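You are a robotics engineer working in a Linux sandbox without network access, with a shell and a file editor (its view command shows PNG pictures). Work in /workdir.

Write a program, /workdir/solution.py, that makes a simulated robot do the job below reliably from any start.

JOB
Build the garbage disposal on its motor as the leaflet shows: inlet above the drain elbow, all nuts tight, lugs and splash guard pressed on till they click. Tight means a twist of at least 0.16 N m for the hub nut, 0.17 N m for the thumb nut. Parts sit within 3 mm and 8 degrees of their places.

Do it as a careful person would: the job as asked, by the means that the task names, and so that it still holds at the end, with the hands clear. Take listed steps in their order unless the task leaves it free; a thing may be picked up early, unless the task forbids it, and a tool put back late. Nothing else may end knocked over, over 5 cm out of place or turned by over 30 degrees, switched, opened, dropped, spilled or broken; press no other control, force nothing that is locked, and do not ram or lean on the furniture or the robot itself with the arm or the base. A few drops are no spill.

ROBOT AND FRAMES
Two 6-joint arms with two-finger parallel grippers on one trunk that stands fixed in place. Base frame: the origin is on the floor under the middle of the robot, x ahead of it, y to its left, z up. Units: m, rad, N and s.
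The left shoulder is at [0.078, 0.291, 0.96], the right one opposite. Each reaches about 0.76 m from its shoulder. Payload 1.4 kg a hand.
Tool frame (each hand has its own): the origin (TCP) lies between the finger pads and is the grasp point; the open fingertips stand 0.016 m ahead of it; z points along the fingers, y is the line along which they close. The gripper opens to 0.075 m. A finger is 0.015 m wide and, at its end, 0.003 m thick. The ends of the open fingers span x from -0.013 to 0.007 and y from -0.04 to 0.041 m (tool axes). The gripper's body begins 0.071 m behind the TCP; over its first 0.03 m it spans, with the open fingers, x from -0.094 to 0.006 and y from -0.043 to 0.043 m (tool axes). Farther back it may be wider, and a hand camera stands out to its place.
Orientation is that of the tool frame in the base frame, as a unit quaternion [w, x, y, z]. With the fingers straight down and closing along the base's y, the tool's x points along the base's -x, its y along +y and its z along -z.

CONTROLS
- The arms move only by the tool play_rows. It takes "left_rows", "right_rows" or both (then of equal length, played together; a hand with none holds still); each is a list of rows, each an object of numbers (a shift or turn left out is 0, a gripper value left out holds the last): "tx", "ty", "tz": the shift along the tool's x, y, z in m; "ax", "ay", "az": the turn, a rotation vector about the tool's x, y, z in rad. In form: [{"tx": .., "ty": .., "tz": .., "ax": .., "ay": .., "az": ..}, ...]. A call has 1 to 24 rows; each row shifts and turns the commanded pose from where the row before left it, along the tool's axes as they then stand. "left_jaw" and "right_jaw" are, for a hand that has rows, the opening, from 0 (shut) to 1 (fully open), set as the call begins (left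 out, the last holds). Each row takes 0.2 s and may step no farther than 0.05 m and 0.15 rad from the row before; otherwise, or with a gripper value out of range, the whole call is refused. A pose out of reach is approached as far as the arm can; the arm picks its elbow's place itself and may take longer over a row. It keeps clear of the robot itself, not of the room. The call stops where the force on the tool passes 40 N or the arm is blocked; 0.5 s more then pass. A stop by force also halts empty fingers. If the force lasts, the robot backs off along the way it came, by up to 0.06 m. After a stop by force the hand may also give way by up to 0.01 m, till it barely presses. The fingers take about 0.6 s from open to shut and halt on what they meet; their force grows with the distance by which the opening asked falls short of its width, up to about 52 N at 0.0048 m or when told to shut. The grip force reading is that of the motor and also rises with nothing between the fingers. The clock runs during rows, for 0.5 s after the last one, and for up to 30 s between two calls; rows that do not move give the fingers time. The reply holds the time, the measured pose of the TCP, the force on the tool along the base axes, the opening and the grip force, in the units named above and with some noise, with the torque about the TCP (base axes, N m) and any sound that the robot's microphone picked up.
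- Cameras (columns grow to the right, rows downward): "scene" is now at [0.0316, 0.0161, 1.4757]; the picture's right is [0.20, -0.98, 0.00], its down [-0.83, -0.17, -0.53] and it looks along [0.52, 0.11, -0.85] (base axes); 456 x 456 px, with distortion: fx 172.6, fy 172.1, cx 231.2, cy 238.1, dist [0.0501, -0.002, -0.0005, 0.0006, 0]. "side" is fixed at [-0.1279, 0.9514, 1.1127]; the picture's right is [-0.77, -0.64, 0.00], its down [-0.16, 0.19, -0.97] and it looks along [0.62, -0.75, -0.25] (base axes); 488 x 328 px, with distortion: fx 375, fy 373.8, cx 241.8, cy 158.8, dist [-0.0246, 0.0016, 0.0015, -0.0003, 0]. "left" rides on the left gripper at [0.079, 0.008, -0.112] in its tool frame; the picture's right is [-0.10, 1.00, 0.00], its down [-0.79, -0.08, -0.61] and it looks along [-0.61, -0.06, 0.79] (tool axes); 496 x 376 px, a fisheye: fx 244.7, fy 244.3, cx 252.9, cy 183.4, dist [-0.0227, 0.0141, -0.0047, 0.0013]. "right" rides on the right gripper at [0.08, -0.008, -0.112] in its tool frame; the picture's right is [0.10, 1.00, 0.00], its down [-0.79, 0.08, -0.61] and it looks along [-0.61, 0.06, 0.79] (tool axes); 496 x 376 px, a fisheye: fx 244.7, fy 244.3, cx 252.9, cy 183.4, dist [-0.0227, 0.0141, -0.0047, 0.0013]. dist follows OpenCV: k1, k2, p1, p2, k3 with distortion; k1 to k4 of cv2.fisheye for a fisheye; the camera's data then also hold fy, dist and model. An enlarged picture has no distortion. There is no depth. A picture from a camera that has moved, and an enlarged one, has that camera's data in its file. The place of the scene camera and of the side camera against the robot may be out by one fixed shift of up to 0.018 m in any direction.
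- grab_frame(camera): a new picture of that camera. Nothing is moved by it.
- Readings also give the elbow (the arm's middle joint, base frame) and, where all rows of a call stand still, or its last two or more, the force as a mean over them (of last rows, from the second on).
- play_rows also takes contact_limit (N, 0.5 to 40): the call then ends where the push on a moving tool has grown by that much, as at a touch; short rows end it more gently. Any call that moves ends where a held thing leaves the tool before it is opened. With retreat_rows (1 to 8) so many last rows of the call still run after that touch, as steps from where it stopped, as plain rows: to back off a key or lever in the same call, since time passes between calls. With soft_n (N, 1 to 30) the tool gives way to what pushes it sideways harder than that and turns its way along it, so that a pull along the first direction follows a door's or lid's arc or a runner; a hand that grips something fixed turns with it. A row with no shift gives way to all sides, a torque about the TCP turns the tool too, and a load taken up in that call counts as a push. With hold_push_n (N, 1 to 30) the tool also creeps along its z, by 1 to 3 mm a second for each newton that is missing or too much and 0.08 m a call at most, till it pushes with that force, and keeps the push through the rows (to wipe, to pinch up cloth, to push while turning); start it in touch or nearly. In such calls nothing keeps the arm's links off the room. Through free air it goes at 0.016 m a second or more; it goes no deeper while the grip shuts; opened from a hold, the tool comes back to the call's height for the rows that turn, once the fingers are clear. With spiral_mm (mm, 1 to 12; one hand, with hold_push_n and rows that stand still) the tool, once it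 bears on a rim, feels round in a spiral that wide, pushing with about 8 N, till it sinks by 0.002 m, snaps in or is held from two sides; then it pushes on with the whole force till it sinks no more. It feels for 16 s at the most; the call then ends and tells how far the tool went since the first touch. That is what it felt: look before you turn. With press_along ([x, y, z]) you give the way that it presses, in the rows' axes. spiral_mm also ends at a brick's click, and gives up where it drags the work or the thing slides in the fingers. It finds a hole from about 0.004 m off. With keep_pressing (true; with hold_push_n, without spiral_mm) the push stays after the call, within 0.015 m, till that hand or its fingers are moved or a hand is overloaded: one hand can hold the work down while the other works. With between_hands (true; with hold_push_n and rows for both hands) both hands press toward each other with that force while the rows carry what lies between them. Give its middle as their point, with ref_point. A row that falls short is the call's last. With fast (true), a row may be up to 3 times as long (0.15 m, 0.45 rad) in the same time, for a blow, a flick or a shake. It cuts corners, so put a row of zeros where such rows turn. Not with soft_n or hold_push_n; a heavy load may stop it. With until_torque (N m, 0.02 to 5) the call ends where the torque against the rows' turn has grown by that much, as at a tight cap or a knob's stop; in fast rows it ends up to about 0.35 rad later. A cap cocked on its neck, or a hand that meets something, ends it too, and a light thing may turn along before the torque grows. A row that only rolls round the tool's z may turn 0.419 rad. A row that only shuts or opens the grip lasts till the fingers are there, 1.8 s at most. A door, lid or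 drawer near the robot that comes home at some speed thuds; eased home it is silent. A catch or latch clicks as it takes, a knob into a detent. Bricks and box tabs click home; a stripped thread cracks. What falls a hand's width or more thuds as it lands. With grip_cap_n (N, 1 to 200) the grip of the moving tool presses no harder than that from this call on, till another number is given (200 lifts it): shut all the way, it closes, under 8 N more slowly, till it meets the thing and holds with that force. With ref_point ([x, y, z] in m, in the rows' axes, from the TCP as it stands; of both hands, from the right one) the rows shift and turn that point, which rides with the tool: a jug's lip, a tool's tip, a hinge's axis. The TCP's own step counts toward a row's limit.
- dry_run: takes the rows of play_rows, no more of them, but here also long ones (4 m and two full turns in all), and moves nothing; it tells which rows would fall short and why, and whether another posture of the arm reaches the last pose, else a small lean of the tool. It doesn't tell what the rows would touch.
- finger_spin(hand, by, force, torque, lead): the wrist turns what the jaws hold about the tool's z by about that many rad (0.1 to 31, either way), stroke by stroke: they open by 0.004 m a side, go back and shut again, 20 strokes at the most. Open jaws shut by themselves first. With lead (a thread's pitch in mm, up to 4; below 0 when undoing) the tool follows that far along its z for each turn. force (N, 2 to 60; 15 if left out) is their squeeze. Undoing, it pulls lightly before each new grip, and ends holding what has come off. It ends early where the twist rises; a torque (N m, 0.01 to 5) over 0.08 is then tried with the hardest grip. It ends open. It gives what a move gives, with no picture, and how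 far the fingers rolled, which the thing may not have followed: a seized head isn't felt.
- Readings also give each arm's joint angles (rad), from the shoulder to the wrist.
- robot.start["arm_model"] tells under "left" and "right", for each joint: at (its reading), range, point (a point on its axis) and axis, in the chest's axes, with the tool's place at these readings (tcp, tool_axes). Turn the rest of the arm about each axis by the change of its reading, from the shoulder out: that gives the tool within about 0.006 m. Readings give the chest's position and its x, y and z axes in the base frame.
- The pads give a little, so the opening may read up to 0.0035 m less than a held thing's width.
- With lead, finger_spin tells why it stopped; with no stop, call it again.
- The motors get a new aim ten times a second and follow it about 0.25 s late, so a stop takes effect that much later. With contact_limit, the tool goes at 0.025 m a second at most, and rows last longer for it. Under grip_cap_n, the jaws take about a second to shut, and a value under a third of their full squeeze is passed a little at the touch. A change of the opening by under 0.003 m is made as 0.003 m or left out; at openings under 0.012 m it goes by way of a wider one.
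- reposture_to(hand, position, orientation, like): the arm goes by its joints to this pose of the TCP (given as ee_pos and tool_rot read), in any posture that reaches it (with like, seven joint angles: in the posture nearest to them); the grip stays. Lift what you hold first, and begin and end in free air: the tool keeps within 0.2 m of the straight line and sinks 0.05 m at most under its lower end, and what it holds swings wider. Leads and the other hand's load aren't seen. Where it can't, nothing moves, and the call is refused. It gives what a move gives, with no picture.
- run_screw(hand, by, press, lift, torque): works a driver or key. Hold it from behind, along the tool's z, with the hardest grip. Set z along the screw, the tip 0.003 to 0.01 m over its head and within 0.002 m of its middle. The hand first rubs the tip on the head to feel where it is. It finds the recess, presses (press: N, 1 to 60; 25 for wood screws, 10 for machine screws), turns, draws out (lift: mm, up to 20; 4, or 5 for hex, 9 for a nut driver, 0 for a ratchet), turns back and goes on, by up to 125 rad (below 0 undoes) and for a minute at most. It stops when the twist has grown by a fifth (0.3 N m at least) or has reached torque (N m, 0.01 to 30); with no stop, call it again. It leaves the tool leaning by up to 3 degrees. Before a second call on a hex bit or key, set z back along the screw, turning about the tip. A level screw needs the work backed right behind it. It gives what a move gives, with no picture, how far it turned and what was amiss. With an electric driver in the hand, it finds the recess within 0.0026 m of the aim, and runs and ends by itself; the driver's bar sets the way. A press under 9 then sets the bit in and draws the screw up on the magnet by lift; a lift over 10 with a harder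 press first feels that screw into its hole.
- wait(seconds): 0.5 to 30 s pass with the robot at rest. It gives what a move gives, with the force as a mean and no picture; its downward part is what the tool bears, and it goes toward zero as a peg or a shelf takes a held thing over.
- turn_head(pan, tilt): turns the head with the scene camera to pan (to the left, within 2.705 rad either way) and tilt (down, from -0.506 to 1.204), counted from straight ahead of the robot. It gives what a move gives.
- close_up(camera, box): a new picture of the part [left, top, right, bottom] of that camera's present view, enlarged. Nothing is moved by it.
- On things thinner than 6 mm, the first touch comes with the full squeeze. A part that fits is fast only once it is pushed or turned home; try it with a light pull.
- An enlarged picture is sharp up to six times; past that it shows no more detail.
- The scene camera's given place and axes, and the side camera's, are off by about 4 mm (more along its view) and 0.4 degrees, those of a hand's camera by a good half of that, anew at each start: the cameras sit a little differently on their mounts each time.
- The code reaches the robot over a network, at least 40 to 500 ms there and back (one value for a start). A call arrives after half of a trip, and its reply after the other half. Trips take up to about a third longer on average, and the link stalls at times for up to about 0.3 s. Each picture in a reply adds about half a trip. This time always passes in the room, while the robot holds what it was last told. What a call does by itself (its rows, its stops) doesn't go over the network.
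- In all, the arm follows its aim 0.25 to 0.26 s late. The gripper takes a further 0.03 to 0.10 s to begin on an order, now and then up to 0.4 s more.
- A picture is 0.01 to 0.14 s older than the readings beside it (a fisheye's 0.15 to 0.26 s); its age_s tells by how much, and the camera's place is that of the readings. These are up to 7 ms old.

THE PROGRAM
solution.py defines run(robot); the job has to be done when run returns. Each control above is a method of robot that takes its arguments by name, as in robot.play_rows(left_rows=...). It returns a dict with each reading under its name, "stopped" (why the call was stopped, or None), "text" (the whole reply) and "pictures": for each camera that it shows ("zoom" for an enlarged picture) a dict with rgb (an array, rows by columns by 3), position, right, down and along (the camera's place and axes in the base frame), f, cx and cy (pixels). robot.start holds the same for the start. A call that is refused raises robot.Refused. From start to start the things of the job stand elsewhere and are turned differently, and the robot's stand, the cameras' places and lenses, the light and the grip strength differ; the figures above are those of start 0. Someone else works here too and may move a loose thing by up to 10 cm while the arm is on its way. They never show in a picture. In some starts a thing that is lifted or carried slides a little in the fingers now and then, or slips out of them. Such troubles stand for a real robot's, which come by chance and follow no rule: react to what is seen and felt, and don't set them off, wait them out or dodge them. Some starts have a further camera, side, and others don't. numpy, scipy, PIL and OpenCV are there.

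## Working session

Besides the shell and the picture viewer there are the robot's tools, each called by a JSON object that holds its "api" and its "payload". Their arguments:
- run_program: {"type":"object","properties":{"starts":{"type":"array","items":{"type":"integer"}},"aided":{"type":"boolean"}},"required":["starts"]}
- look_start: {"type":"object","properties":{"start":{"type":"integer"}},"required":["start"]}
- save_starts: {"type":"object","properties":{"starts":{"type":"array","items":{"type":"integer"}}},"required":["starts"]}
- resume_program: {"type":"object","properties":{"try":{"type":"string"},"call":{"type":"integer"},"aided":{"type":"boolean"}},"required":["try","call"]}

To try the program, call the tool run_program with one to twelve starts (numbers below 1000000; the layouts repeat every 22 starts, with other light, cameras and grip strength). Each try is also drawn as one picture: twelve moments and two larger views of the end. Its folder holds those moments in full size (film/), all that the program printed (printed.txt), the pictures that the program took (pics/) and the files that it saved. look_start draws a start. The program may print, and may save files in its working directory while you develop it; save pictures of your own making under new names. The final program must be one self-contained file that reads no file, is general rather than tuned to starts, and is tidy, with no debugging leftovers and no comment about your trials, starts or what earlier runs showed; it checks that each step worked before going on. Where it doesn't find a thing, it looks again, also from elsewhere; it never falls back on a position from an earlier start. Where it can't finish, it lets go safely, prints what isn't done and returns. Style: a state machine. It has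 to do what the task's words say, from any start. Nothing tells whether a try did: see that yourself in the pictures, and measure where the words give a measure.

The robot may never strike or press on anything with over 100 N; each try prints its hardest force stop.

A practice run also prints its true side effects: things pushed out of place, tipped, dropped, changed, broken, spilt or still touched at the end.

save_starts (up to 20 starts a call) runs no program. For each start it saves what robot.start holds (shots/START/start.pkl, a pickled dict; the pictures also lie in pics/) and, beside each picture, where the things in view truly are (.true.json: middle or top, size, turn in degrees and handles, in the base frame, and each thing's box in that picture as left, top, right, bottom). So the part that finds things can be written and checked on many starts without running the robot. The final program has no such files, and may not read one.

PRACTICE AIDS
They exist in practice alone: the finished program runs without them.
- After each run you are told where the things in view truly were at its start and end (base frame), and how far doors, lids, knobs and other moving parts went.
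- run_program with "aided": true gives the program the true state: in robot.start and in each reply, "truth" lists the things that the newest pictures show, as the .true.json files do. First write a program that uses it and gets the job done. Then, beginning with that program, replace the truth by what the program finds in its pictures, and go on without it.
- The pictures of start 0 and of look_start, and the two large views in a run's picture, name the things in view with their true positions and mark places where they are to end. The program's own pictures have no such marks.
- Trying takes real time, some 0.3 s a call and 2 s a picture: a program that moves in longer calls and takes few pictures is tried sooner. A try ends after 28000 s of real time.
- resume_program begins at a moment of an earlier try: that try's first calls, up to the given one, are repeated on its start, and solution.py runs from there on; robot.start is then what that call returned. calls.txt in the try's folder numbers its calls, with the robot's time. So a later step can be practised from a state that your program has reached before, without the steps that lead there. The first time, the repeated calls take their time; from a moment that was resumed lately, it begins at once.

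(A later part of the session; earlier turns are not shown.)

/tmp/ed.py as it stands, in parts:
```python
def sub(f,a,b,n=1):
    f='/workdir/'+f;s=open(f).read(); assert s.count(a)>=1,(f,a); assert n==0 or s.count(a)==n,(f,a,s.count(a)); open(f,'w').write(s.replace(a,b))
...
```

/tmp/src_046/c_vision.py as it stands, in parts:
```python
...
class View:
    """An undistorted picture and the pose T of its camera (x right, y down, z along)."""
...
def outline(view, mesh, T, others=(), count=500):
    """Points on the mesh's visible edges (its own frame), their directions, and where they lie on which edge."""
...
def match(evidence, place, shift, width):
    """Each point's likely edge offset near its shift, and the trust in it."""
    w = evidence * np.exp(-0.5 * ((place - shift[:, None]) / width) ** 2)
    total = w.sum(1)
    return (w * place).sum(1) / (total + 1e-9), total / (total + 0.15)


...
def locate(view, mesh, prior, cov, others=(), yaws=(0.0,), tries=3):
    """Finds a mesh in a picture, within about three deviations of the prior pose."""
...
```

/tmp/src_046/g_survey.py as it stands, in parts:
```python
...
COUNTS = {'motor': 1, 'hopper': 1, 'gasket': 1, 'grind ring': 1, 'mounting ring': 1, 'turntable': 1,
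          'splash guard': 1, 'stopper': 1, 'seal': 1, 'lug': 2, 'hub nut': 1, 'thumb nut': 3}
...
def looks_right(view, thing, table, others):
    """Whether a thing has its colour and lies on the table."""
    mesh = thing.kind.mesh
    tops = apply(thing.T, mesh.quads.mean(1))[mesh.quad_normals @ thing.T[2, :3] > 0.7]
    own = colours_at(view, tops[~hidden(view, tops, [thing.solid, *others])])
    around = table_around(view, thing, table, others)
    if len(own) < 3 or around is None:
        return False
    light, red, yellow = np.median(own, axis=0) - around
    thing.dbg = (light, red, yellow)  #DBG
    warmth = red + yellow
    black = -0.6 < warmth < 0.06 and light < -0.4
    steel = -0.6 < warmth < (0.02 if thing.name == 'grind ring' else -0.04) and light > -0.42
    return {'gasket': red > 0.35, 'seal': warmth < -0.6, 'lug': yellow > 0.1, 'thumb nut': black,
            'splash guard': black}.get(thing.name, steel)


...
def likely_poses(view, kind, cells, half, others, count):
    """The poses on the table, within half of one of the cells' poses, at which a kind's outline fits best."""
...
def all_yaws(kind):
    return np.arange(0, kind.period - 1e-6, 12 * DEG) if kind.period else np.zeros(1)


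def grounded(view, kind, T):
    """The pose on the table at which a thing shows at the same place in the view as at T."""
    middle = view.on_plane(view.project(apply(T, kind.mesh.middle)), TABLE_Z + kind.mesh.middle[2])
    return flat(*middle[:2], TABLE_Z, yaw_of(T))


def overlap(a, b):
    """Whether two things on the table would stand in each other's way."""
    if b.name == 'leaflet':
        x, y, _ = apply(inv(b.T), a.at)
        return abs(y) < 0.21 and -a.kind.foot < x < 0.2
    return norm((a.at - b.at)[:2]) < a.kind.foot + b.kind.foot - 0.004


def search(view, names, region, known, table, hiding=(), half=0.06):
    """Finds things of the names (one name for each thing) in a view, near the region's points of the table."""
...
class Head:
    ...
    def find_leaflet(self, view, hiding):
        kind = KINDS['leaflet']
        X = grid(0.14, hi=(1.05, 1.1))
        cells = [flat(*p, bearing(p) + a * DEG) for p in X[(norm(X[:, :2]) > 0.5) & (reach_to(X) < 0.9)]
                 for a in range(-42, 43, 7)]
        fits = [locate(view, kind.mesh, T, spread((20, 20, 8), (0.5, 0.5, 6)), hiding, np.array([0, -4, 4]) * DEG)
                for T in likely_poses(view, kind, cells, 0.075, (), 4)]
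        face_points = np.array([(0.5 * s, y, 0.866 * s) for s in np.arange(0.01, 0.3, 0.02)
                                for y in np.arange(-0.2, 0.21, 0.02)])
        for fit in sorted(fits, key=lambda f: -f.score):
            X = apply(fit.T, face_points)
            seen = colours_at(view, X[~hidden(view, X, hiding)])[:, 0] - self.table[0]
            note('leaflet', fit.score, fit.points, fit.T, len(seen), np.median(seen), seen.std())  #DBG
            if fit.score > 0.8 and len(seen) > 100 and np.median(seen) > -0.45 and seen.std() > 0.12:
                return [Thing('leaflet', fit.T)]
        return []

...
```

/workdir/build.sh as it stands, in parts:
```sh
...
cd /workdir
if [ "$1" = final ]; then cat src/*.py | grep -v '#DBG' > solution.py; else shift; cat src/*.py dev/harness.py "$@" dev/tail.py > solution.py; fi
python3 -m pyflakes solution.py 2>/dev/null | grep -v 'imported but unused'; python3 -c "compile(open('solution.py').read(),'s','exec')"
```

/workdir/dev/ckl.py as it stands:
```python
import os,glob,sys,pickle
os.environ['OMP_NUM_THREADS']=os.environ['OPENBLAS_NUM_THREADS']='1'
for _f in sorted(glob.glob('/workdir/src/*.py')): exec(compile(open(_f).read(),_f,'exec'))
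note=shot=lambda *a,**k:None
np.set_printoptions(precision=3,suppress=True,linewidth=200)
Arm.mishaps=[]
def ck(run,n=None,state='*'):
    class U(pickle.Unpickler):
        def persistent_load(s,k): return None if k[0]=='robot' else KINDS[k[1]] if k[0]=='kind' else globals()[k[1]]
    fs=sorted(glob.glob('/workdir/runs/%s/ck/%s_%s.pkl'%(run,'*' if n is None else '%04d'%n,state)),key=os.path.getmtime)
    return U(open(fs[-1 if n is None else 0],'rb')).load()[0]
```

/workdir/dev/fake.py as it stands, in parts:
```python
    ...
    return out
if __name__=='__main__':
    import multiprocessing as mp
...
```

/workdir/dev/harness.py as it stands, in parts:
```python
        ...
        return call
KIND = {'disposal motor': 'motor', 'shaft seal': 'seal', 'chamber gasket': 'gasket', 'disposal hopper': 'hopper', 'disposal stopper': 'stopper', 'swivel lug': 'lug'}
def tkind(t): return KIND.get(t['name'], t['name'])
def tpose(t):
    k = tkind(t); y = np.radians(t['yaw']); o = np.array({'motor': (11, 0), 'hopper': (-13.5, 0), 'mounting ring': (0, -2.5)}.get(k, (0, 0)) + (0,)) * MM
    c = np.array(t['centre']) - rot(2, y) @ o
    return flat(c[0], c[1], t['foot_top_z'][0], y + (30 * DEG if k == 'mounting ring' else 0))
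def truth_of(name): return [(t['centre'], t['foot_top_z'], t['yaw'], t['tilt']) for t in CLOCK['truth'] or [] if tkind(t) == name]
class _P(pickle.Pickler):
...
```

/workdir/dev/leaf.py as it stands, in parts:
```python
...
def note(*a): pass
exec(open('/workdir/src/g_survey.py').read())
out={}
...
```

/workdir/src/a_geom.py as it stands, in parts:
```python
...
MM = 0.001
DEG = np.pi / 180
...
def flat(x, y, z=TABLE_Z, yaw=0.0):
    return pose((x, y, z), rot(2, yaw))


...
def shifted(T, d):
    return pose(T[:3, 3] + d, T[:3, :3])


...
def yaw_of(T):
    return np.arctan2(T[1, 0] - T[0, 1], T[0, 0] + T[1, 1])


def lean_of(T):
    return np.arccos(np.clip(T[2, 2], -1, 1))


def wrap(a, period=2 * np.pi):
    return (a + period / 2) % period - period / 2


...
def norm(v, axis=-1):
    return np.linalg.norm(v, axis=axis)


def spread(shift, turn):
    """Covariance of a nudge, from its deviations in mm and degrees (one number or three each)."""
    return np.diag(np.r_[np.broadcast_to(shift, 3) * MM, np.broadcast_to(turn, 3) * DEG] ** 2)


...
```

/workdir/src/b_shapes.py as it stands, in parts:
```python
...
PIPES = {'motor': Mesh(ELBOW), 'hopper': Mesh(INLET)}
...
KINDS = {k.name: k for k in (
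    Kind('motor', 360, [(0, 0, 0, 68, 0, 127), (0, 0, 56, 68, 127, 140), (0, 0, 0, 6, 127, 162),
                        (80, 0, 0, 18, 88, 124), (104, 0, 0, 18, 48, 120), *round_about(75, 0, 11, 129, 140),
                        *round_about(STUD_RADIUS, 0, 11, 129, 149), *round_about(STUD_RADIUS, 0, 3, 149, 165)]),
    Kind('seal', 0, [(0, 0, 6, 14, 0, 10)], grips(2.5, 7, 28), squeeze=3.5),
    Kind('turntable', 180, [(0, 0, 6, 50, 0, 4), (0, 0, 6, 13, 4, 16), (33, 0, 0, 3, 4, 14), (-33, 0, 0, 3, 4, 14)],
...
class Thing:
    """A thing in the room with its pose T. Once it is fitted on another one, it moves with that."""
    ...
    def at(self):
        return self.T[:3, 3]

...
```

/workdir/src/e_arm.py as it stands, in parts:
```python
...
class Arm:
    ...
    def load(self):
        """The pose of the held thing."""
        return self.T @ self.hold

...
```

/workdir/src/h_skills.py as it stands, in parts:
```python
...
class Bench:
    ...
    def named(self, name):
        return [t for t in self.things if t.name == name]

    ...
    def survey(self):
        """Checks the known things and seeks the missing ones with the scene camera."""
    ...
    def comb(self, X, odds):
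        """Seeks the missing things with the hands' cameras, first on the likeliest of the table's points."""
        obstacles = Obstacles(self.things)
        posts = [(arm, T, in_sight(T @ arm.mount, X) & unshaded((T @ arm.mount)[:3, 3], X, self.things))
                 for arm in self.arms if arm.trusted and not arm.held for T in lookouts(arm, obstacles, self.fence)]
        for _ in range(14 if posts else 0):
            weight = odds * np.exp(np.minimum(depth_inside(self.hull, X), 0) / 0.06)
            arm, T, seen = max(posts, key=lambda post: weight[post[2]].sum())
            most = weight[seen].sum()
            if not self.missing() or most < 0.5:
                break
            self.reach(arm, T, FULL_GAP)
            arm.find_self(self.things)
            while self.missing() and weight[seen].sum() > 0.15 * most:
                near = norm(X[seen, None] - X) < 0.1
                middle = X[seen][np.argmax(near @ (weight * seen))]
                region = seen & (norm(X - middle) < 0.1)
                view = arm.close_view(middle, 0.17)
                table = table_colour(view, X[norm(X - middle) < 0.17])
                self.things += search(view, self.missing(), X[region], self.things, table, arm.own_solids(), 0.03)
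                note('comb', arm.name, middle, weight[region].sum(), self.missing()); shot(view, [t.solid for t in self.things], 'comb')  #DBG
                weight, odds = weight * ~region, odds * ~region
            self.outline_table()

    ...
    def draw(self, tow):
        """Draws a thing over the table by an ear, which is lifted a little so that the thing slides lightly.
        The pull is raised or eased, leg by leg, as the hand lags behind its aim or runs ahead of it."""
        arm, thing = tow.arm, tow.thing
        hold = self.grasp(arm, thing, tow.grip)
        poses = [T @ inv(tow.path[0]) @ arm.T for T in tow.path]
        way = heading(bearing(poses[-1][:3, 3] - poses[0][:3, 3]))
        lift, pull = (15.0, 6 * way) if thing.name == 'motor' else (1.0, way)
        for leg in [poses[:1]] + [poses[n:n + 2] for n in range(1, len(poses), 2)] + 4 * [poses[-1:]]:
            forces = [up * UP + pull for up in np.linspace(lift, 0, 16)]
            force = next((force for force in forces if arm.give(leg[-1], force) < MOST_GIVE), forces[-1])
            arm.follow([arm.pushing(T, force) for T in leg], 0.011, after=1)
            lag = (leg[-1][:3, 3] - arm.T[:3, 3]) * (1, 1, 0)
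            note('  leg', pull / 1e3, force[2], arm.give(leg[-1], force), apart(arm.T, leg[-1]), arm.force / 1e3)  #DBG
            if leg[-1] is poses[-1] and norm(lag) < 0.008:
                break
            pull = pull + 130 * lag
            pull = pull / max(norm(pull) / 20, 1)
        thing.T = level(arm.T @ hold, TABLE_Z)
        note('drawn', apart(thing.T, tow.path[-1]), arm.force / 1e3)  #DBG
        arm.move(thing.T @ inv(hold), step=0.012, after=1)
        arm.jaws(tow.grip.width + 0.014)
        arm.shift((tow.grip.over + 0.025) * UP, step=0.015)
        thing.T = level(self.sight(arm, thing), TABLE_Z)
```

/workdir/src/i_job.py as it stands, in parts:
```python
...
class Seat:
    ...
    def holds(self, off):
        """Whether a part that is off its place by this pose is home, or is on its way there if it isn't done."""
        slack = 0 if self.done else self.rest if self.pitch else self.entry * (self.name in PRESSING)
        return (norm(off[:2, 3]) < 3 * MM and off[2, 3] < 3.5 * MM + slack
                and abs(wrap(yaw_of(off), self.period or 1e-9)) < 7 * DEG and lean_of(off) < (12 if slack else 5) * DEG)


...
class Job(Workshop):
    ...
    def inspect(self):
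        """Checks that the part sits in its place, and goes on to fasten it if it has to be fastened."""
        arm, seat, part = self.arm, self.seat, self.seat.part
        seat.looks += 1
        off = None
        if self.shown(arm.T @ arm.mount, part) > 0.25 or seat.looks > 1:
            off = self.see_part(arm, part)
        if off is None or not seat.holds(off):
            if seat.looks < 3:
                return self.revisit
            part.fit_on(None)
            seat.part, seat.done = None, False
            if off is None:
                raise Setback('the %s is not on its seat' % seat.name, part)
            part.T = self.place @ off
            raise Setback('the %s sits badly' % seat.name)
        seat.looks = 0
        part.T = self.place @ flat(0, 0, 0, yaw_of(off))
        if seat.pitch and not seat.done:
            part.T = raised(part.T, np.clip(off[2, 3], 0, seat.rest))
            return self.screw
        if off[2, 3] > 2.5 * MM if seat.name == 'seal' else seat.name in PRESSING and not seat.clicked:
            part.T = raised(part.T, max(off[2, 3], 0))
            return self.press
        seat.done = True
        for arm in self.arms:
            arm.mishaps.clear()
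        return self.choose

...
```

View /workdir/view/a.jpg

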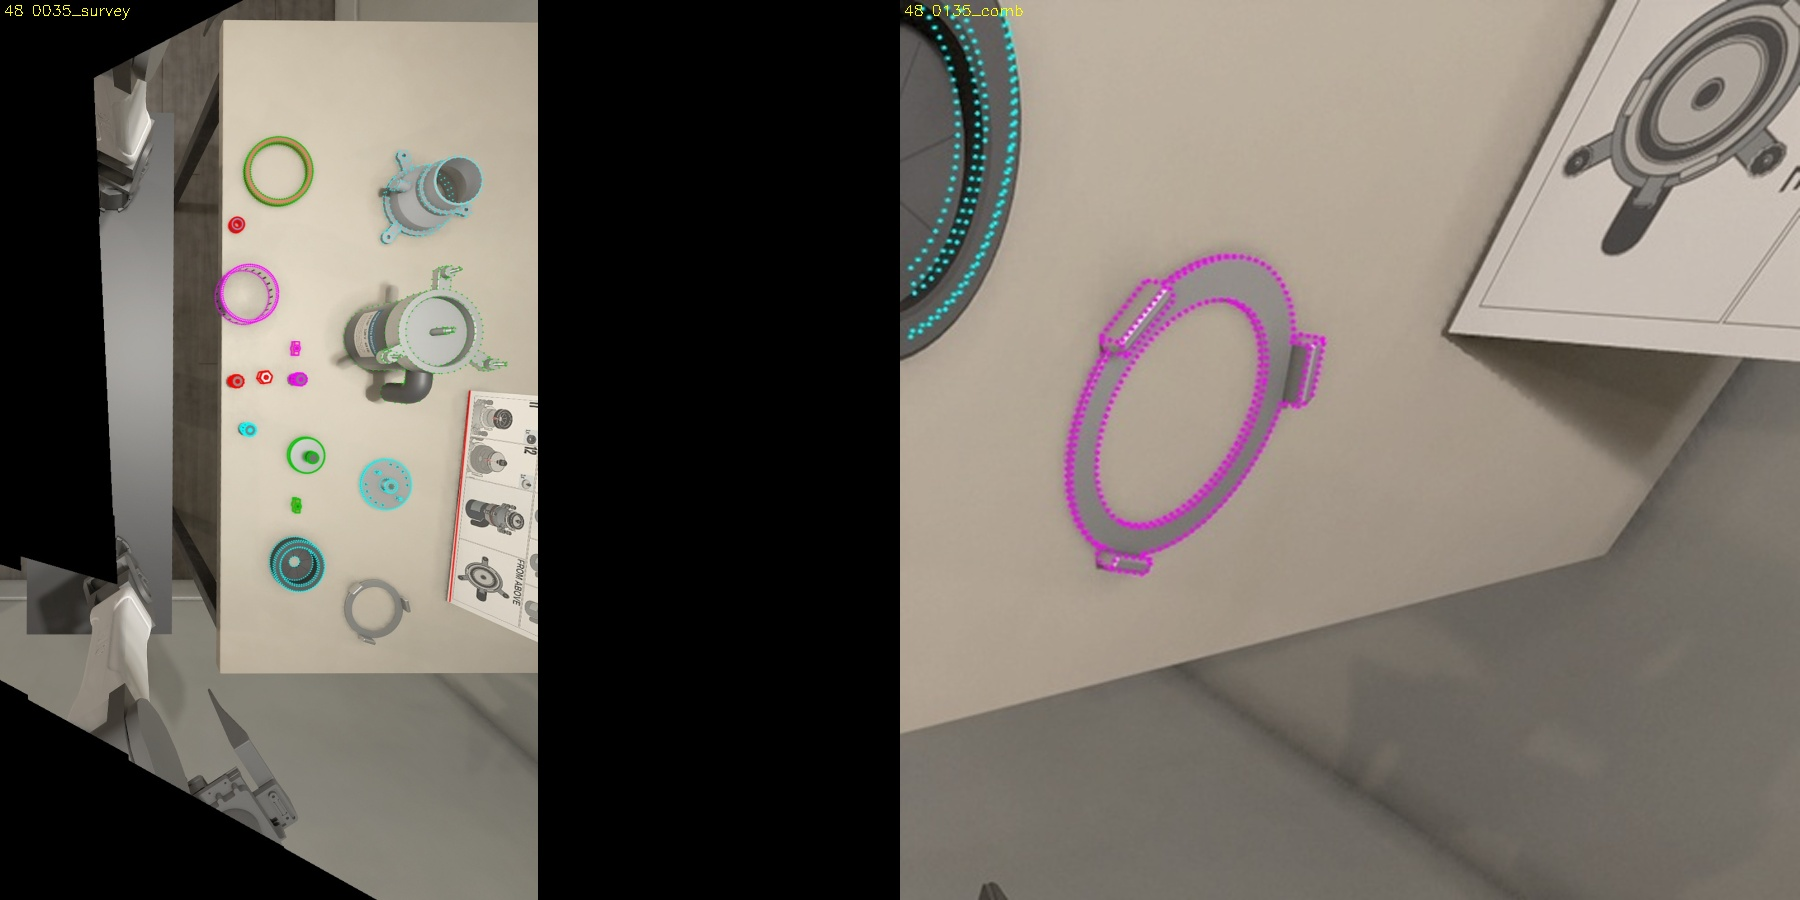

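```bash
cd /workdir && cat > dev/t_ring.py <<'E'
exec(open('dev/ckl.py').read())
j=ck('047_start48',None,'calibrate')
d=pickle.load(open('runs/047_start48/ov/0035_survey.pkl','rb'))
v=View(d['rgb'],d['T'],d['f'],*d['c'])
kind=KINDS['mounting ring'];others=[t.solid for t in j.things];half=.06
cells=[flat(*(2*half*c)) for c in np.unique(np.round(j.head.bare[:,:2]/(2*half)),axis=0)]
print([c[:2,3] for c in cells if norm(c[:2,3]-(.589,-.469))<.12], j.head.table)
for T in likely_poses(v,kind,cells,half+.006,others,12):
    t=Thing('mounting ring',T);ok=looks_right(v,t,j.head.table,others);print(T[:2,3],ok,getattr(t,'dbg',None),any(overlap(t,u) for u in j.things))
t=Thing('mounting ring',flat(.5863,-.4758,.74,13*DEG));print(looks_right(v,t,j.head.table,others),getattr(t,'dbg',None))
f=locate(v,kind.mesh,t.T,spread((10,10,5),(.2,.2,7)),others,all_yaws(kind));t.T=grounded(v,kind,f.T);print(f.score,t.at,looks_right(v,t,j.head.table,others),getattr(t,'dbg',None))
E
python3 dev/t_ring.py
```

```text
[array([ 0.48, -0.48]), array([ 0.6 , -0.48]), array([ 0.6 , -0.36])] [5.231 0.079 0.159]
[ 0.58  -0.467] False (np.float32(-0.43230343), np.float32(-0.06342888), np.float32(-0.098222256)) False
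[ 0.426 -0.38 ] False (np.float32(-0.34382534), np.float32(0.005253792), np.float32(-0.008244991)) True
[0.33  0.153] False (np.float32(-0.115820885), np.float32(-0.0010569096), np.float32(-0.0015237331)) True
[0.396 0.4  ] False (np.float32(-0.03869772), np.float32(0.0017955303), np.float32(0.001229763)) True
[0.72  0.367] False (np.float32(0.02126646), np.float32(0.00030493736), np.float32(-0.006053686)) True
[0.753 0.376] False (np.float32(0.0008497238), np.float32(-0.00043988228), np.float32(-0.0004246235)) True
[ 0.613 -0.224] False (np.float32(-0.035946846), np.float32(-0.0023858547), np.float32(-0.0011558533)) True
[ 0.82  -0.094] False None True
[0.673 0.33 ] False (np.float32(-0.67898417), np.float32(-0.01305151), np.float32(-0.026229978)) True
[0.6   0.077] False None True
[ 0.643 -0.01 ] False (np.float32(-0.11976576), np.float32(6.580353e-05), np.float32(0.0050110817)) True
[ 0.784 -0.416] True (np.float32(0.2727003), np.float32(-0.03331828), np.float32(-0.06430316)) True
True (np.float32(-0.12668228), np.float32(-0.019317627), np.float32(-0.037619114))
0.8404407378115629 [ 0.58  -0.468  0.74 ] False (np.float32(-0.44063616), np.float32(-0.06392431), np.float32(-0.10041618))
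```

```bash
cd /workdir && python3 - <<'E'
import glob,re,collections,numpy as np
D=collections.defaultdict(list)
for f in sorted(glob.glob('runs/0[34]*/log.txt')):
    for l in open(f):
        m=re.match(r'(\d+) \d+ +cand ([a-z ]+) \((\S+) (\S+) .*\) (\S+) (\d+) (\d+) (True|False) (\S+) (\S+) (\S+)',l)
        if m and int(m[6])>.55*int(m[7]): D[m[2]].append((float(m[5]),m[8]=='True',float(m[9]),float(m[10]),float(m[11]),f[5:16],m[1]))
for k,v in D.items():
    g=[x for x in v if x[0]>.7]; a=np.array([x[2:5] for x in g])
    w=a[:,1]+a[:,2]
    print(k,len(g),'light',np.percentile(a[:,0],[0,5,50,95,100]).round(2),'warm',np.percentile(w,[0,5,50,95,100]).round(2),'red',np.percentile(a[:,1],[0,100]).round(2),'yel',np.percentile(a[:,2],[0,100]).round(2),'rejected',sum(not x[1] for x in g),'score',np.percentile([x[0] for x in g],[0,5,50]).round(2), 'mid',sum(.5<x[0]<=.7 for x in v))
E
```

```text
hopper 40 light [-0.25 -0.22 -0.13 -0.11 -0.09] warm [-0.23 -0.23 -0.22 -0.21 -0.21] red [-0.08 -0.07] yel [-0.15 -0.13] rejected 0 score [0.74 0.75 0.78] mid 2
motor 33 light [-0.23 -0.22 -0.18 -0.14 -0.08] warm [-0.19 -0.18 -0.16 -0.14 -0.13] red [-0.08 -0.04] yel [-0.11 -0.09] rejected 0 score [0.76 0.78 0.8 ] mid 2
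gasket 26 light [-0.82 -0.71 -0.65 -0.61 -0.6 ] warm [0.71 0.74 0.79 0.81 0.82] red [0.64 0.71] yel [0.07 0.13] rejected 0 score [0.72 0.78 0.84] mid 6
grind ring 30 light [-0.15 -0.15 -0.05  0.18  0.22] warm [-0.17 -0.13 -0.09 -0.09 -0.07] red [-0.08 -0.03] yel [-0.09 -0.05] rejected 0 score [0.74 0.74 0.77] mid 33
hub nut 34 light [-0.34 -0.14  0.16  0.35  0.48] warm [-0.28 -0.25 -0.18 -0.16 -0.15] red [-0.13 -0.04] yel [-0.18 -0.09] rejected 0 score [0.76 0.77 0.82] mid 101
lug 71 light [-0.67 -0.56 -0.16  0.06  0.2 ] warm [0.06 0.4  0.73 0.8  0.85] red [-0.06  0.2 ] yel [0.11 0.65] rejected 0 score [0.72 0.74 0.81] mid 4
mounting ring 36 light [-0.41 -0.39 -0.26  0.07  0.27] warm [-0.23 -0.18 -0.15 -0.13 -0.12] red [-0.1  -0.05] yel [-0.14 -0.07] rejected 0 score [0.7  0.74 0.84] mid 5
seal 33 light [-0.45 -0.4  -0.37 -0.35 -0.35] warm [-1.04 -1.02 -0.96 -0.9  -0.88] red [-0.5 -0.4] yel [-0.54 -0.47] rejected 0 score [0.84 0.86 0.89] mid 0
splash guard 36 light [-1.39 -1.25 -0.92 -0.85 -0.8 ] warm [-0.18 -0.17 -0.14 -0.13 -0.12] red [-0.07 -0.04] yel [-0.12 -0.09] rejected 0 score [0.7  0.71 0.73] mid 4
stopper 36 light [-0.61 -0.47 -0.16 -0.02  0.09] warm [-0.19 -0.18 -0.16 -0.15 -0.13] red [-0.09 -0.05] yel [-0.12 -0.08] rejected 2 score [0.78 0.79 0.83] mid 0
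thumb nut 89 light [-0.92 -0.9  -0.72 -0.56 -0.52] warm [-0.2  -0.18 -0.16 -0.15 -0.15] red [-0.07 -0.04] yel [-0.13 -0.1 ] rejected 0 score [0.7  0.71 0.74] mid 41
turntable 36 light [-0.52 -0.29 -0.22 -0.13 -0.11] warm [-0.19 -0.17 -0.14 -0.13 -0.13] red [-0.08 -0.05] yel [-0.12 -0.08] rejected 1 score [0.73 0.79 0.85] mid 1
```

```bash
cd /workdir && python3 - <<'E'
exec(open('/tmp/ed.py').read())
f='src/g_survey.py'
sub(f,"""    steel = -0.6 < warmth < (0.02 if thing.name == 'grind ring' else -0.04) and light > -0.42
""","""    darkest = -0.45 if thing.name == 'hub nut' else -0.72
    steel = -0.6 < warmth < (0.02 if thing.name == 'grind ring' else -0.04) and light > darkest
""")
f='src/h_skills.py'
sub(f,"range(14 if posts else 0)","range(24 if posts else 0)")
sub(f,"most < 0.5:","most < 0.2:")
sub(f,"(15.0, 6 * way)","(15.0, 9 * way)")
f='src/i_job.py'
sub(f,"""        return (norm(off[:2, 3]) < 3 * MM and off[2, 3] < 3.5 * MM + slack
                and abs(wrap(yaw_of(off), self.period or 1e-9)) < 7 * DEG and lean_of(off) < (12 if slack else 5) * DEG)
""","""        lean = 22 if self.name == 'seal' and self.presses < 2 else 12 if slack else 5
        return (norm(off[:2, 3]) < 3 * MM and off[2, 3] < 3.5 * MM + slack
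                and abs(wrap(yaw_of(off), self.period or 1e-9)) < 7 * DEG and lean_of(off) < lean * DEG)
""")
sub(f,"if off[2, 3] > 2.5 * MM if seat.name == 'seal'","if off[2, 3] > 4.5 * MM if seat.name == 'seal'")
sub('src/g_survey.py',"len(seen), np.median(seen), seen.std())  #DBG","len(seen))  #DBG")
E
ls runs/*/ov/*survey.pkl | awk -F/ '{print $2}' | sed 's/.*_start//' | sort -n | uniq | tr '\n' ' '; ls dev; python3 - <<'E'
import pickle,glob
f=sorted(glob.glob('/workdir/runs/047_start48/ov/*survey.pkl'))[0];d=pickle.load(open(f,'rb'));print(d.keys(),d['truth'] and len(d['truth']),d['truth'] and d['truth'][0])
E
```

```text
0 1 3 4 10 13 14 15 24 25 27 28 29 30 31 33 34 35 38 39 40 41 42 43 44 46 48 50 56 61 62 all.pkl
cfg.json
ckl.py
data
dims.json
e1.pkl
e1.py
e1b.py
fake.py
finger.json
fkplot.py
g1.py
g2.py
g3.py
harness.py
k1.py
kin0.py
lay.py
leaf.json
leaf.py
lib.py
models.py
mont.py
overview.py
p1.py
r1.py
s1.py
set1.pkl
set2.pkl
show1.py
sv0.py
sv1.py
sv2.py
t1.py
t2.py
t3.py
t4.py
t_dim.py
t_ear.py
t_ear2.py
t_face.py
t_leaf.py
t_off.py
t_ring.py
t_seal.py
t_stop.py
t_stroke.py
tail.py
x1.py
x2.py
x3.py
x4.py
x_arm.py
x_base.py
x_dr.py
x_drop.py
x_e1.py
x_e1b.py
x_far.py
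x_hand.py
x_hp.py
x_j4.py
x_osc.py
x_sw.py
x_tight.py
dict_keys(['rgb', 'T', 'f', 'c', 'items', 'tag', 'truth', 'others']) 15 {'name': 'disposal motor', 'centre': [0.588, 0.06, 0.823], 'size': [0.233, 0.185, 0.165], 'yaw': -94.0, 'tilt': 0, 'foot_top_z': [0.74, 0.905]}
```

```bash
cd /workdir && cat > dev/t_sv.py <<'E'
exec(open('dev/ckl.py').read())
import json
h=open('dev/harness.py').read();exec(h[h.index('KIND = {'):h.index('def truth_of')])
def one(run):
    try:
        fs=sorted(glob.glob('runs/%s/ov/*survey.pkl'%run));d=pickle.load(open(fs[0],'rb'))
        j=ck(run,None,os.path.basename(sorted(glob.glob('runs/%s/ck/*'%run))[1])[5:-4]) if 0 else None
        class U(pickle.Unpickler):
            def persistent_load(s,k): return None if k[0]=='robot' else KINDS[k[1]] if k[0]=='kind' else globals()[k[1]]
        j=U(open(sorted(glob.glob('runs/%s/ck/*'%run))[1],'rb')).load()[0]
    except Exception as e: return run,'skip %r'%e,[]
    v=View(d['rgb'],d['T'],d['f'],*d['c']);table=j.head.table;leaf=j.named('leaflet')
    tr=[(tkind(t),tpose(t)) for t in d['truth'] if tkind(t) in COUNTS]
    found=search(v,[n for n,c in COUNTS.items() for _ in range(c)],j.head.bare,leaf,table)
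    out=[];st=[]
    for t in found:
        e=min([norm(t.at[:2]-T[:2,3]) for n,T in tr if n==t.name]+[9])
        if e>.03: out.append('FALSE %s %s'%(t.name,t.at[:2]))
    good=[(t,T) for t in found for n,T in tr if n==t.name and norm(t.at[:2]-T[:2,3])<.03]
    off=np.median([t.at-T[:3,3] for t,T in good],axis=0)*(1,1,0)
    for n,T in tr:
        if n in PIPES and any(T is S for t,S in good): continue
        others=[t.solid for t in found+leaf if norm(t.at[:2]-T[:2,3])>.025]
        t=Thing(n,shifted(T,off));f=locate(v,t.kind.mesh,t.T,spread((5,5,2),(.2,.2,7)),others,all_yaws(t.kind));t.T=grounded(v,t.kind,f.T)
        ok=looks_right(v,t,table,others);dbg=getattr(t,'dbg',(np.nan,)*3);whole=len(outline(v,t.kind.mesh,f.T)[0])
        st.append((n,f.score,*dbg))
        if not any(T is S for t_,S in good): out.append('MISS %s %s sc%.2f %d/%d %s %s'%(n,T[:2,3],f.score,f.points,whole,ok,np.array(dbg)))
    return run,'; '.join(out)+(' (no leaflet)' if not leaf else ''),st
if __name__=='__main__':
    import multiprocessing as mp
    runs={}
    for a in sys.argv[1:]:
        for f in sorted(glob.glob('runs/%s*/ov/*survey.pkl'%a)):
            if int(os.path.basename(f)[:4])<30: runs[f.split('/')[1].split('start')[1]]=f.split('/')[1]
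    S=[]
    with mp.Pool(2) as P:
        for r,o,st in P.imap(one,runs.values()):
            S+=st
            if o: print(r,o,flush=True)
    print(len(runs),'runs')
    for k in COUNTS:
        a=np.array([x[1:] for x in S if x[0]==k and x[1]>.55],float)
        if len(a): a=a[~np.isnan(a).any(1)];q=lambda x:np.percentile(x,[0,5,50,95,100]).round(2);print(k,len(a),'sc',q(a[:,0])[:3],'light',q(a[:,1]),'warm',q(a[:,2]+a[:,3]))
E
time python3 dev/t_sv.py 03 04
```

```text
034_start14 MISS gasket [0.349 0.762] sc0.52 792/790 True [-0.687  0.396  0.054]
032_start15 MISS grind ring [0.138 0.546] sc0.14 633/634 True [-0.218 -0.002 -0.028]; MISS hopper [0.218 0.764] sc0.14 460/458 False [nan nan nan]
035_start24 MISS grind ring [0.345 0.55 ] sc0.46 636/637 False [-1.391 -0.045 -0.084]; MISS gasket [0.359 0.725] sc0.60 789/790 False [nan nan nan]; MISS hopper [0.607 0.71 ] sc0.38 432/432 False [-1.534 -0.074 -0.149]
035_start28 MISS gasket [0.476 0.59 ] sc0.37 790/790 False [-0.702 -0.037 -0.083]; MISS hopper [0.803 0.475] sc0.76 321/322 True [-0.128 -0.084 -0.15 ]
035_start39 MISS motor [ 0.5   -0.363] sc0.81 136/528 True [-0.151 -0.063 -0.097]; MISS hopper [ 0.777 -0.2  ] sc0.75 177/425 True [-0.141 -0.08  -0.137]; MISS stopper [ 0.062 -0.483] sc0.16 334/332 False [nan nan nan]; MISS hub nut [ 0.543 -0.17 ] sc0.78 107/124 True [-0.085 -0.064 -0.099]; MISS splash guard [ 0.159 -0.562] sc0.64 614/616 True [-0.802 -0.034 -0.082]
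039_start29 MISS seal [0.671 0.159] sc0.00 0/149 False [nan nan nan]; MISS gasket [0.446 0.658] sc0.32 793/793 False [nan nan nan]
039_start33 MISS gasket [0.388 0.721] sc0.52 790/791 False [nan nan nan]; MISS lug [0.644 0.367] sc0.00 0/85 False [nan nan nan]; MISS thumb nut [0.453 0.494] sc0.44 217/214 True [-0.772 -0.062 -0.106]
039_start61 MISS stopper [ 0.061 -0.483] sc0.17 334/334 False [nan nan nan]; MISS splash guard [ 0.159 -0.562] sc0.62 615/616 False [nan nan nan]
041_start0 skip IndexError('list index out of range')
041_start10 skip IndexError('list index out of range')
041_start13 skip IndexError('list index out of range')
041_start4 skip IndexError('list index out of range')
042_start42 MISS lug [0.665 0.227] sc0.79 42/80 True [-0.507  0.162  0.523]
042_start43 MISS splash guard [ 0.138 -0.521] sc0.29 616/615 False [-0.126 -0.01  -0.023]
042_start46 MISS gasket [0.359 0.725] sc0.56 789/790 False [nan nan nan]; MISS hopper [0.607 0.71 ] sc0.41 433/431 False [-1.472 -0.078 -0.143]; MISS hub nut [0.356 0.269] sc0.84 110/119 True [ 0.278 -0.067 -0.105]
042_start50 MISS gasket [0.476 0.59 ] sc0.35 793/790 False [nan nan nan]
043_start27 MISS gasket [0.369 0.637] sc0.38 792/792 False [-1.344 -0.039 -0.072]
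043_start40 MISS lug [ 0.656 -0.158] sc0.00 0/81 False [nan nan nan]; MISS splash guard [ 0.406 -0.497] sc0.55 613/613 True [-0.96  -0.061 -0.109]
043_start41 MISS gasket [0.488 0.625] sc0.31 793/792 False [-0.791 -0.048 -0.092]
046_start30 MISS gasket [0.418 0.555] sc0.59 792/791 False [-0.676  0.309  0.031]
046_start31 MISS gasket [0.412 0.636] sc0.32 792/789 False [nan nan nan]
046_start34 MISS gasket [0.344 0.652] sc0.49 793/794 False [-1.522 -0.017 -0.028]
047_start56 MISS gasket [0.344 0.652] sc0.46 791/794 False [nan nan nan]
047_start62 MISS lug [ 0.656 -0.158] sc0.00 0/80 False [nan nan nan]; MISS thumb nut [ 0.311 -0.416] sc0.69 204/203 False [nan nan nan]; MISS splash guard [ 0.406 -0.497] sc0.55 612/612 True [-0.979 -0.046 -0.093]
31 runs
motor 1 sc [0.81 0.81 0.81] light [-0.15 -0.15 -0.15 -0.15 -0.15] warm [-0.16 -0.16 -0.16 -0.16 -0.16]
hopper 2 sc [0.75 0.75 0.75] light [-0.14 -0.14 -0.13 -0.13 -0.13] warm [-0.23 -0.23 -0.23 -0.22 -0.22]
gasket 15 sc [0.59 0.64 0.8 ] light [-0.81 -0.74 -0.65 -0.61 -0.61] warm [0.34 0.4  0.74 0.8  0.8 ]
grind ring 25 sc [0.57 0.59 0.75] light [-0.14 -0.13 -0.04  0.12  0.17] warm [-0.17 -0.12 -0.09 -0.06 -0.01]
mounting ring 27 sc [0.62 0.64 0.84] light [-0.43 -0.43 -0.29 -0.17 -0.12] warm [-0.2  -0.19 -0.16 -0.15 -0.14]
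turntable 27 sc [0.57 0.73 0.83] light [-0.52 -0.38 -0.22 -0.13 -0.11] warm [-0.17 -0.17 -0.14 -0.13 -0.13]
splash guard 23 sc [0.64 0.71 0.75] light [-0.94 -0.93 -0.92 -0.88 -0.8 ] warm [-0.18 -0.17 -0.15 -0.14 -0.12]
stopper 25 sc [0.76 0.77 0.81] light [-0.46 -0.31 -0.15 -0.06  0.11] warm [-0.19 -0.17 -0.16 -0.15 -0.15]
seal 26 sc [0.79 0.85 0.88] light [-0.49 -0.41 -0.38 -0.36 -0.36] warm [-1.04 -1.02 -0.97 -0.93 -0.91]
lug 51 sc [0.67 0.74 0.81] light [-1.29 -0.52 -0.15  0.07  0.2 ] warm [0.16 0.4  0.73 0.79 0.8 ]
hub nut 27 sc [0.76 0.77 0.83] light [-0.34 -0.19  0.17  0.33  0.48] warm [-0.26 -0.24 -0.18 -0.16 -0.16]
thumb nut 79 sc [0.66 0.7  0.74] light [-1.05 -0.93 -0.73 -0.58 -0.53] warm [-0.23 -0.19 -0.17 -0.15 -0.15]
real	2m22.406s
user	4m34.196s
sys	0m0.868s
```

```bash
cd /workdir && for f in runs/0{32,35,39,42,43,46,47}_*/log.txt; do echo "$(echo $f | cut -d/ -f2): $(grep -c '== fetch\|== move_aside' $f) picks; $(grep SETBACK $f | cut -d' ' -f4- | cut -c1-70 | uniq -c | sed 's/^ *//' | tr '\n' ';')"; done; grep -B3 "SETBACK.*left the tool" runs/0{32,35,39,42,43,46,47}_*/log.txt | grep -v STOPPED | cut -c6-120
```

```text
032_start1: 19 picks; 2 the seal does not show in the fingers;1 the motor is not where it was;
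032_start14: 18 picks; 1 the right arm stopped in row 9 (right hand): the arm was blocked; the ;6 the right arm stopped in row 2 (right hand): the arm was blocked; the ;2 the right arm stopped in row 3 (right hand): the arm was blocked; the ;1 the right arm stopped in row 2 (right hand): the arm was blocked; the ;1 the right arm stopped in row 15 (right hand): the arm was blocked; the;6 the thumb nut does not show in the fingers;1 the motor is not where it was;2 the thumb nut does not show in the fingers;
032_start15: 15 picks; 1 the mounting ring does not show in the fingers;1 the mounting ring is not where it was;
032_start3: 4 picks; 1 the right arm stopped in row 12 (right hand): the arm was blocked; the;1 the right arm stopped in row 20 (right hand): the held thing left the ;3 the turntable cannot be found;
035_start24: 13 picks; 1 the left arm stopped in row 3 (left hand): the force on the tool passe;1 the left arm stopped in row 3 (left hand): the held thing left the too;1 the left arm stopped in row 2 (left hand): the held thing left the too;1 the left arm stopped in row 3 (left hand): the force on the tool passe;2 the fingers lost the thumb nut;1 the left arm stopped in row 2 (left hand): the force on the tool passe;1 the left arm stopped in row 1 (left hand): the force on the tool passe;1 the motor is not where it was;4 the fingers lost the thumb nut;1 the left arm stopped in row 4 (left hand): the force on the tool passe;1 the left arm stopped in row 1 (left hand): the force on the tool passe;1 the left arm stopped in row 4 (left hand): the force on the tool passe;1 the fingers lost the thumb nut;2 the left arm stopped in row 4 (left hand): the force on the tool passe;1 the left arm stopped in row 3 (left hand): the force on the tool passe;
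035_start28: 20 picks; 1 the left arm stopped in row 4 (left hand): the held thing left the too;
035_start3: 10 picks; 1 the seal does not show in the fingers;1 the left arm stopped in row 3 (left hand): the force on the tool passe;3 no hand can bring the hopper to its place;
035_start39: 0 picks; 4 the motor cannot be found;
039_start25: 17 picks; 1 the lug is not where it was;1 the fingers missed the hopper;
039_start29: 21 picks; 1 the lug is not where it was;1 the left arm stopped in row 4 (left hand): the force on the tool passe;1 the fingers missed the motor;1 the seal does not go onto its seat;
039_start33: 17 picks; 
039_start61: 15 picks; 1 the stopper cannot be found;1 the fingers missed the hopper;
042_start42: 17 picks; 
042_start43: 17 picks; 1 the right arm stopped in row 5 (right hand): the held thing left the t;
042_start46: 17 picks; 1 the hopper is not where it was;
042_start50: 20 picks; 1 the lug is not where it was;
043_start27: 17 picks; 
043_start38: 18 picks; 
043_start40: 12 picks; 1 the lug is not where it was;1 the motor is not where it was;1 the right arm stopped in row 1 (right hand): the force on the tool pas;1 the fingers lost the thumb nut;16 the motor is not where it was;
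043_start41: 20 picks; 1 the right arm stopped in row 7 (right hand): the held thing left the t;1 the right arm stopped in row 3 (right hand): the held thing left the t;
046_start30: 18 picks; 
046_start31: 18 picks; 1 the lug is not where it was;1 the hand strays from the thumb nut;
046_start34: 31 picks; 20 the motor is not where it was;
046_start35: 21 picks; 1 the left arm stopped in row 6 (left hand): the held thing left the too;1 the right arm stopped in row 3 (right hand): the held thing left the t;2 the seal sits badly;
047_start44: 19 picks; 
047_start48: 18 picks; 
047_start56: 20 picks; 2 the seal sits badly;1 the hopper is not as handy as it seemed;
047_start62: 17 picks; 1 the turntable is not where it was;1 the lug is not where it was;
032_start3/log.txt-184 327 at grasp [1.4 -0.0 2.7 | 0.0 0.0 -0.0]
032_start3/log.txt-185 329 gap 0.0245
032_start3/log.txt:187 335 SETBACK the right arm stopped in row 20 (right hand): the held thing left the tool; the 

035_start24/log.txt-272 432 at grasp [-0.6 0.6 -1.1 | -0.1 -0.1 -0.1]
035_start24/log.txt-273 433 gap 0.0215 [-0.7 0.5 -1.1 | -0.1 -0.1 -0.1]
035_start24/log.txt:274 435 SETBACK the left arm stopped in row 3 (left hand): the held thing left the tool; the co

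035_start24/log.txt-488 813 == run_down thumb nut real 1743 cpu 106
035_start24/log.txt-489 815   back [11.2 0.7 4.7 | -0.3 -3.1 -0.1]
035_start24/log.txt:490 817 SETBACK the left arm stopped in row 2 (left hand): the held thing left the tool; the co

035_start28/log.txt-652 1144 gap 0.0066 [0.6 0.1 -0.8 | -0.4 -0.1 0.1]
035_start28/log.txt-654 1146 hold mounting ring 0.773 649 1 [0.3 -0.2 0.1 | -0.0 -0.5 -0.1]
035_start28/log.txt:655 1148 SETBACK the left arm stopped in row 4 (left hand): the held thing left the tool; the c

042_start43/log.txt-749 1323 gap 0.0205 [-0.7 0.3 -1.6 | -0.0 0.1 -0.0]
042_start43/log.txt-751 1324 hold stopper 1 0.753 657 1 [0.3 -0.0 -0.1 | 0.5 0.2 0.4]
042_start43/log.txt:752 1327 SETBACK the right arm stopped in row 5 (right hand): the held thing left the tool; the

043_start41/log.txt-673 1185 hold mounting ring 1 0.736 677 1 [-0.3 -0.6 -0.2 | -0.4 -0.1 -0.5]
043_start41/log.txt-674 1188 HEARD thud
043_start41/log.txt:674 1188 SETBACK the right arm stopped in row 7 (right hand): the held thing left the tool; the

043_start41/log.txt-722 1246 at grasp [0.1 -0.2 0.3 | -0.2 0.1 0.2]
043_start41/log.txt-723 1249 gap 0.0144 [0.8 0.4 0.3 | -0.1 -0.4 -0.1]
043_start41/log.txt:724 1251 SETBACK the right arm stopped in row 3 (right hand): the held thing left the tool; the

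046_start35/log.txt-35 76 gap 0.0032 [-1.1 0.0 -0.2 | 0.1 0.2 0.2]
046_start35/log.txt-37 78 hold grind ring 1 0.86 688 1 [1.5 -0.1 -1.1 | -1.0 -0.2 -0.1]
046_start35/log.txt:38 81 SETBACK the left arm stopped in row 6 (left hand): the held thing left the tool; the comm

046_start35/log.txt-119 222   leg 9.06 15 0.0646 [2.9 4.2 2.8 | 0.7 -0.4 0.0] [10.0 9.4 -12.9]
046_start35/log.txt-120 223   leg 9.72 15 0.0591 [0.7 4.5 2.5 | 0.7 0.1 0.1] [7.2 8.4 -13.9]
046_start35/log.txt:121 226 SETBACK the right arm stopped in row 3 (right hand): the held thing left the tool; the 
```

```bash
cd /workdir && cat dev/x_drop.py; grep -l "dropped\|DROP" runs/*/log.txt | head; grep -h "DROP\|drop" runs/04[01]*/log.txt | cut -c1-200 | head -40; head -5 runs/047_start44/calls.txt | cut -c1-300; ls runs/047_start44
```

```text
def hook(job, state):
    job.start(); job.calibrate()
    rng = np.random.default_rng(int(os.getcwd().split('start')[-1]))
    robot = job.head.robot
    for name in ('motor', 'hopper'):
        t = job.named(name)[0]; note('headings', name, *t.headings); job.look_for_pipe(t); note('truth', truth_of(name), t.T)
    for thing in [t for n in ('thumb nut', 'lug', 'hub nut', 'seal', 'stopper') for t in job.named(n)]:
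        tr = job.planner(thing).best(thing.T, turns(thing.T, thing.kind.period))
        if not tr: continue
        arm = tr.arm
        try:
            job.pick(arm, thing, tr.grip)
            away = job.motor.at - thing.at; away *= min(0.12, norm(away) - 0.15) / norm(away)
            T = shifted(arm.T, away * 0.3 + rng.uniform(0.0, 0.13) * UP)
            arm.move(T)
            h = arm.load[2, 3] - TABLE_Z; at = arm.load[:3, 3]
            arm.held = None
            arm.follow([posture_near(arm, shifted(T, away * 0.7 + 0.08 * UP))], 0.03, gap=tr.grip.width + 0.006, after=3)
            job.things.remove(thing)
            job.stow(arm)
            robot.grab_frame(camera='scene')
            c = min(truth_of(thing.name), key=lambda c: norm(np.array(c[0][:2]) - at[:2]), default=None)
            note('DROP', thing.name, 'h %.0f' % (h * 1e3), c and (np.array(c[0]) - at)[:2], str(c))
        except Setback as s:
            note('SB', s); arm.held = None
    checkpoint(job, job.review)
    raise SystemExit
runs/041_start0/log.txt
runs/041_start10/log.txt
runs/041_start13/log.txt
runs/041_start4/log.txt
53 103 DROP thumb nut h 109 [-3.7 -4.4] ([0.373, -0.001, 0.754], [0.74, 0.768], -172.0, 0)
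65 127 DROP thumb nut h 60 [-3.2 -4.4] ([0.372, 0.045, 0.754], [0.74, 0.768], 58.0, 0)
77 153 DROP thumb nut h 40 [-4.3 -7.0] ([0.39, 0.095, 0.754], [0.74, 0.768], -165.0, 0)
89 176 DROP lug h 35 [-2.6 -3.7] ([0.364, -0.043, 0.745], [0.74, 0.751], -13.0, 0)
101 201 DROP lug h 135 [-4.3 -6.6] ([0.416, 0.187, 0.745], [0.74, 0.751], -137.0, 0)
113 222 DROP hub nut h 151 [-1.9 -6.1] ([0.369, -0.157, 0.746], [0.74, 0.753], 44.0, 0)
127 254 DROP seal h 103 [-8.3 -6.7] ([0.721, 0.183, 0.745], [0.74, 0.75], 79.0, 0)
139 275 DROP stopper h 117 [3.5 -6.9] ([0.497, -0.298, 0.755], [0.74, 0.77], -64.0, 0)
59 88 DROP thumb nut h 153 [2.7 -6.5] ([0.412, -0.05, 0.754], [0.74, 0.768], 37.0, 0)
71 104 DROP thumb nut h 57 [33.2 -4.8] ([0.375, -0.272, 0.754], [0.74, 0.768], 157.0, 180)
83 123 DROP thumb nut h 136 [2.2 -6.7] ([0.339, -0.076, 0.754], [0.74, 0.768], -131.0, 0)
95 143 DROP lug h 51 [1.9 -8.2] ([0.345, 0.082, 0.745], [0.74, 0.751], -48.0, 0)
107 161 DROP lug h 97 [0.6 -6.3] ([0.391, 0.404, 0.745], [0.74, 0.751], 166.0, 0)
119 181 DROP hub nut h 45 [-2.0 -1.1] ([0.376, 0.078, 0.746], [0.74, 0.753], -41.0, 0)
131 203 DROP seal h 121 [-2.9 3.8] ([0.363, 0.135, 0.753], [0.735, 0.771], -153.0, 90)
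143 221 DROP stopper h 136 [2.0 -2.7] ([0.494, -0.12, 0.755], [0.74, 0.77], -89.0, 0)
52 99 DROP thumb nut h 143 [-5.3 -4.7] ([0.365, -0.008, 0.754], [0.74, 0.768], -170.0, 0)
68 133 DROP thumb nut h 142 [-4.6 -6.5] ([0.438, -0.165, 0.754], [0.74, 0.768], -134.0, 0)
80 156 DROP lug h 138 [-5.8 -6.1] ([0.36, 0.08, 0.745], [0.74, 0.751], 71.0, 0)
92 180 DROP lug h 64 [-6.9 -5.8] ([0.433, 0.045, 0.745], [0.74, 0.751], -58.0, 0)
106 207 DROP hub nut h 42 [-5.7 -6.9] ([0.452, 0.09, 0.746], [0.74, 0.753], 72.0, 0)
118 233 DROP seal h 153 [-0.8 -9.6] ([0.408, 0.105, 0.745], [0.74, 0.75], 173.0, 0)
130 256 DROP stopper h 111 [-3.9 -3.5] ([0.515, -0.09, 0.755], [0.74, 0.77], -113.0, 0)
47 89 DROP thumb nut h 148 [6.1 -7.2] ([0.337, -0.005, 0.754], [0.74, 0.768], 147.0, 0)
62 119 DROP thumb nut h 94 [4.1 -6.3] ([0.428, -0.007, 0.754], [0.74, 0.768], 21.0, 0)
77 147 DROP lug h 156 [3.5 -4.7] ([0.425, 0.048, 0.745], [0.74, 0.751], -94.0, 0)
89 169 DROP lug h 44 [7.0 -1.1] ([0.448, -0.226, 0.745], [0.74, 0.751], 91.0, 0)
105 201 DROP hub nut h 106 [4.0 -4.9] ([0.386, -0.002, 0.746], [0.74, 0.753], -145.0, 0)
117 224 DROP seal h 80 [21.3 -31.5] ([0.354, 0.244, 0.745], [0.74, 0.75], -35.0, 180)
131 251 DROP stopper h 138 [-10.3 2.1] ([0.45, -0.123, 0.755], [0.74, 0.77], -45.0, 0)
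1 0.1 s close_up
2 0.4 s close_up
3 3.4 s play_rows
4 5.0 s play_rows
5 5.1 s grab_frame
calls.txt
ck
film
film.png
log.txt
ov
pics
printed.txt
solution.py
spy.txt
```

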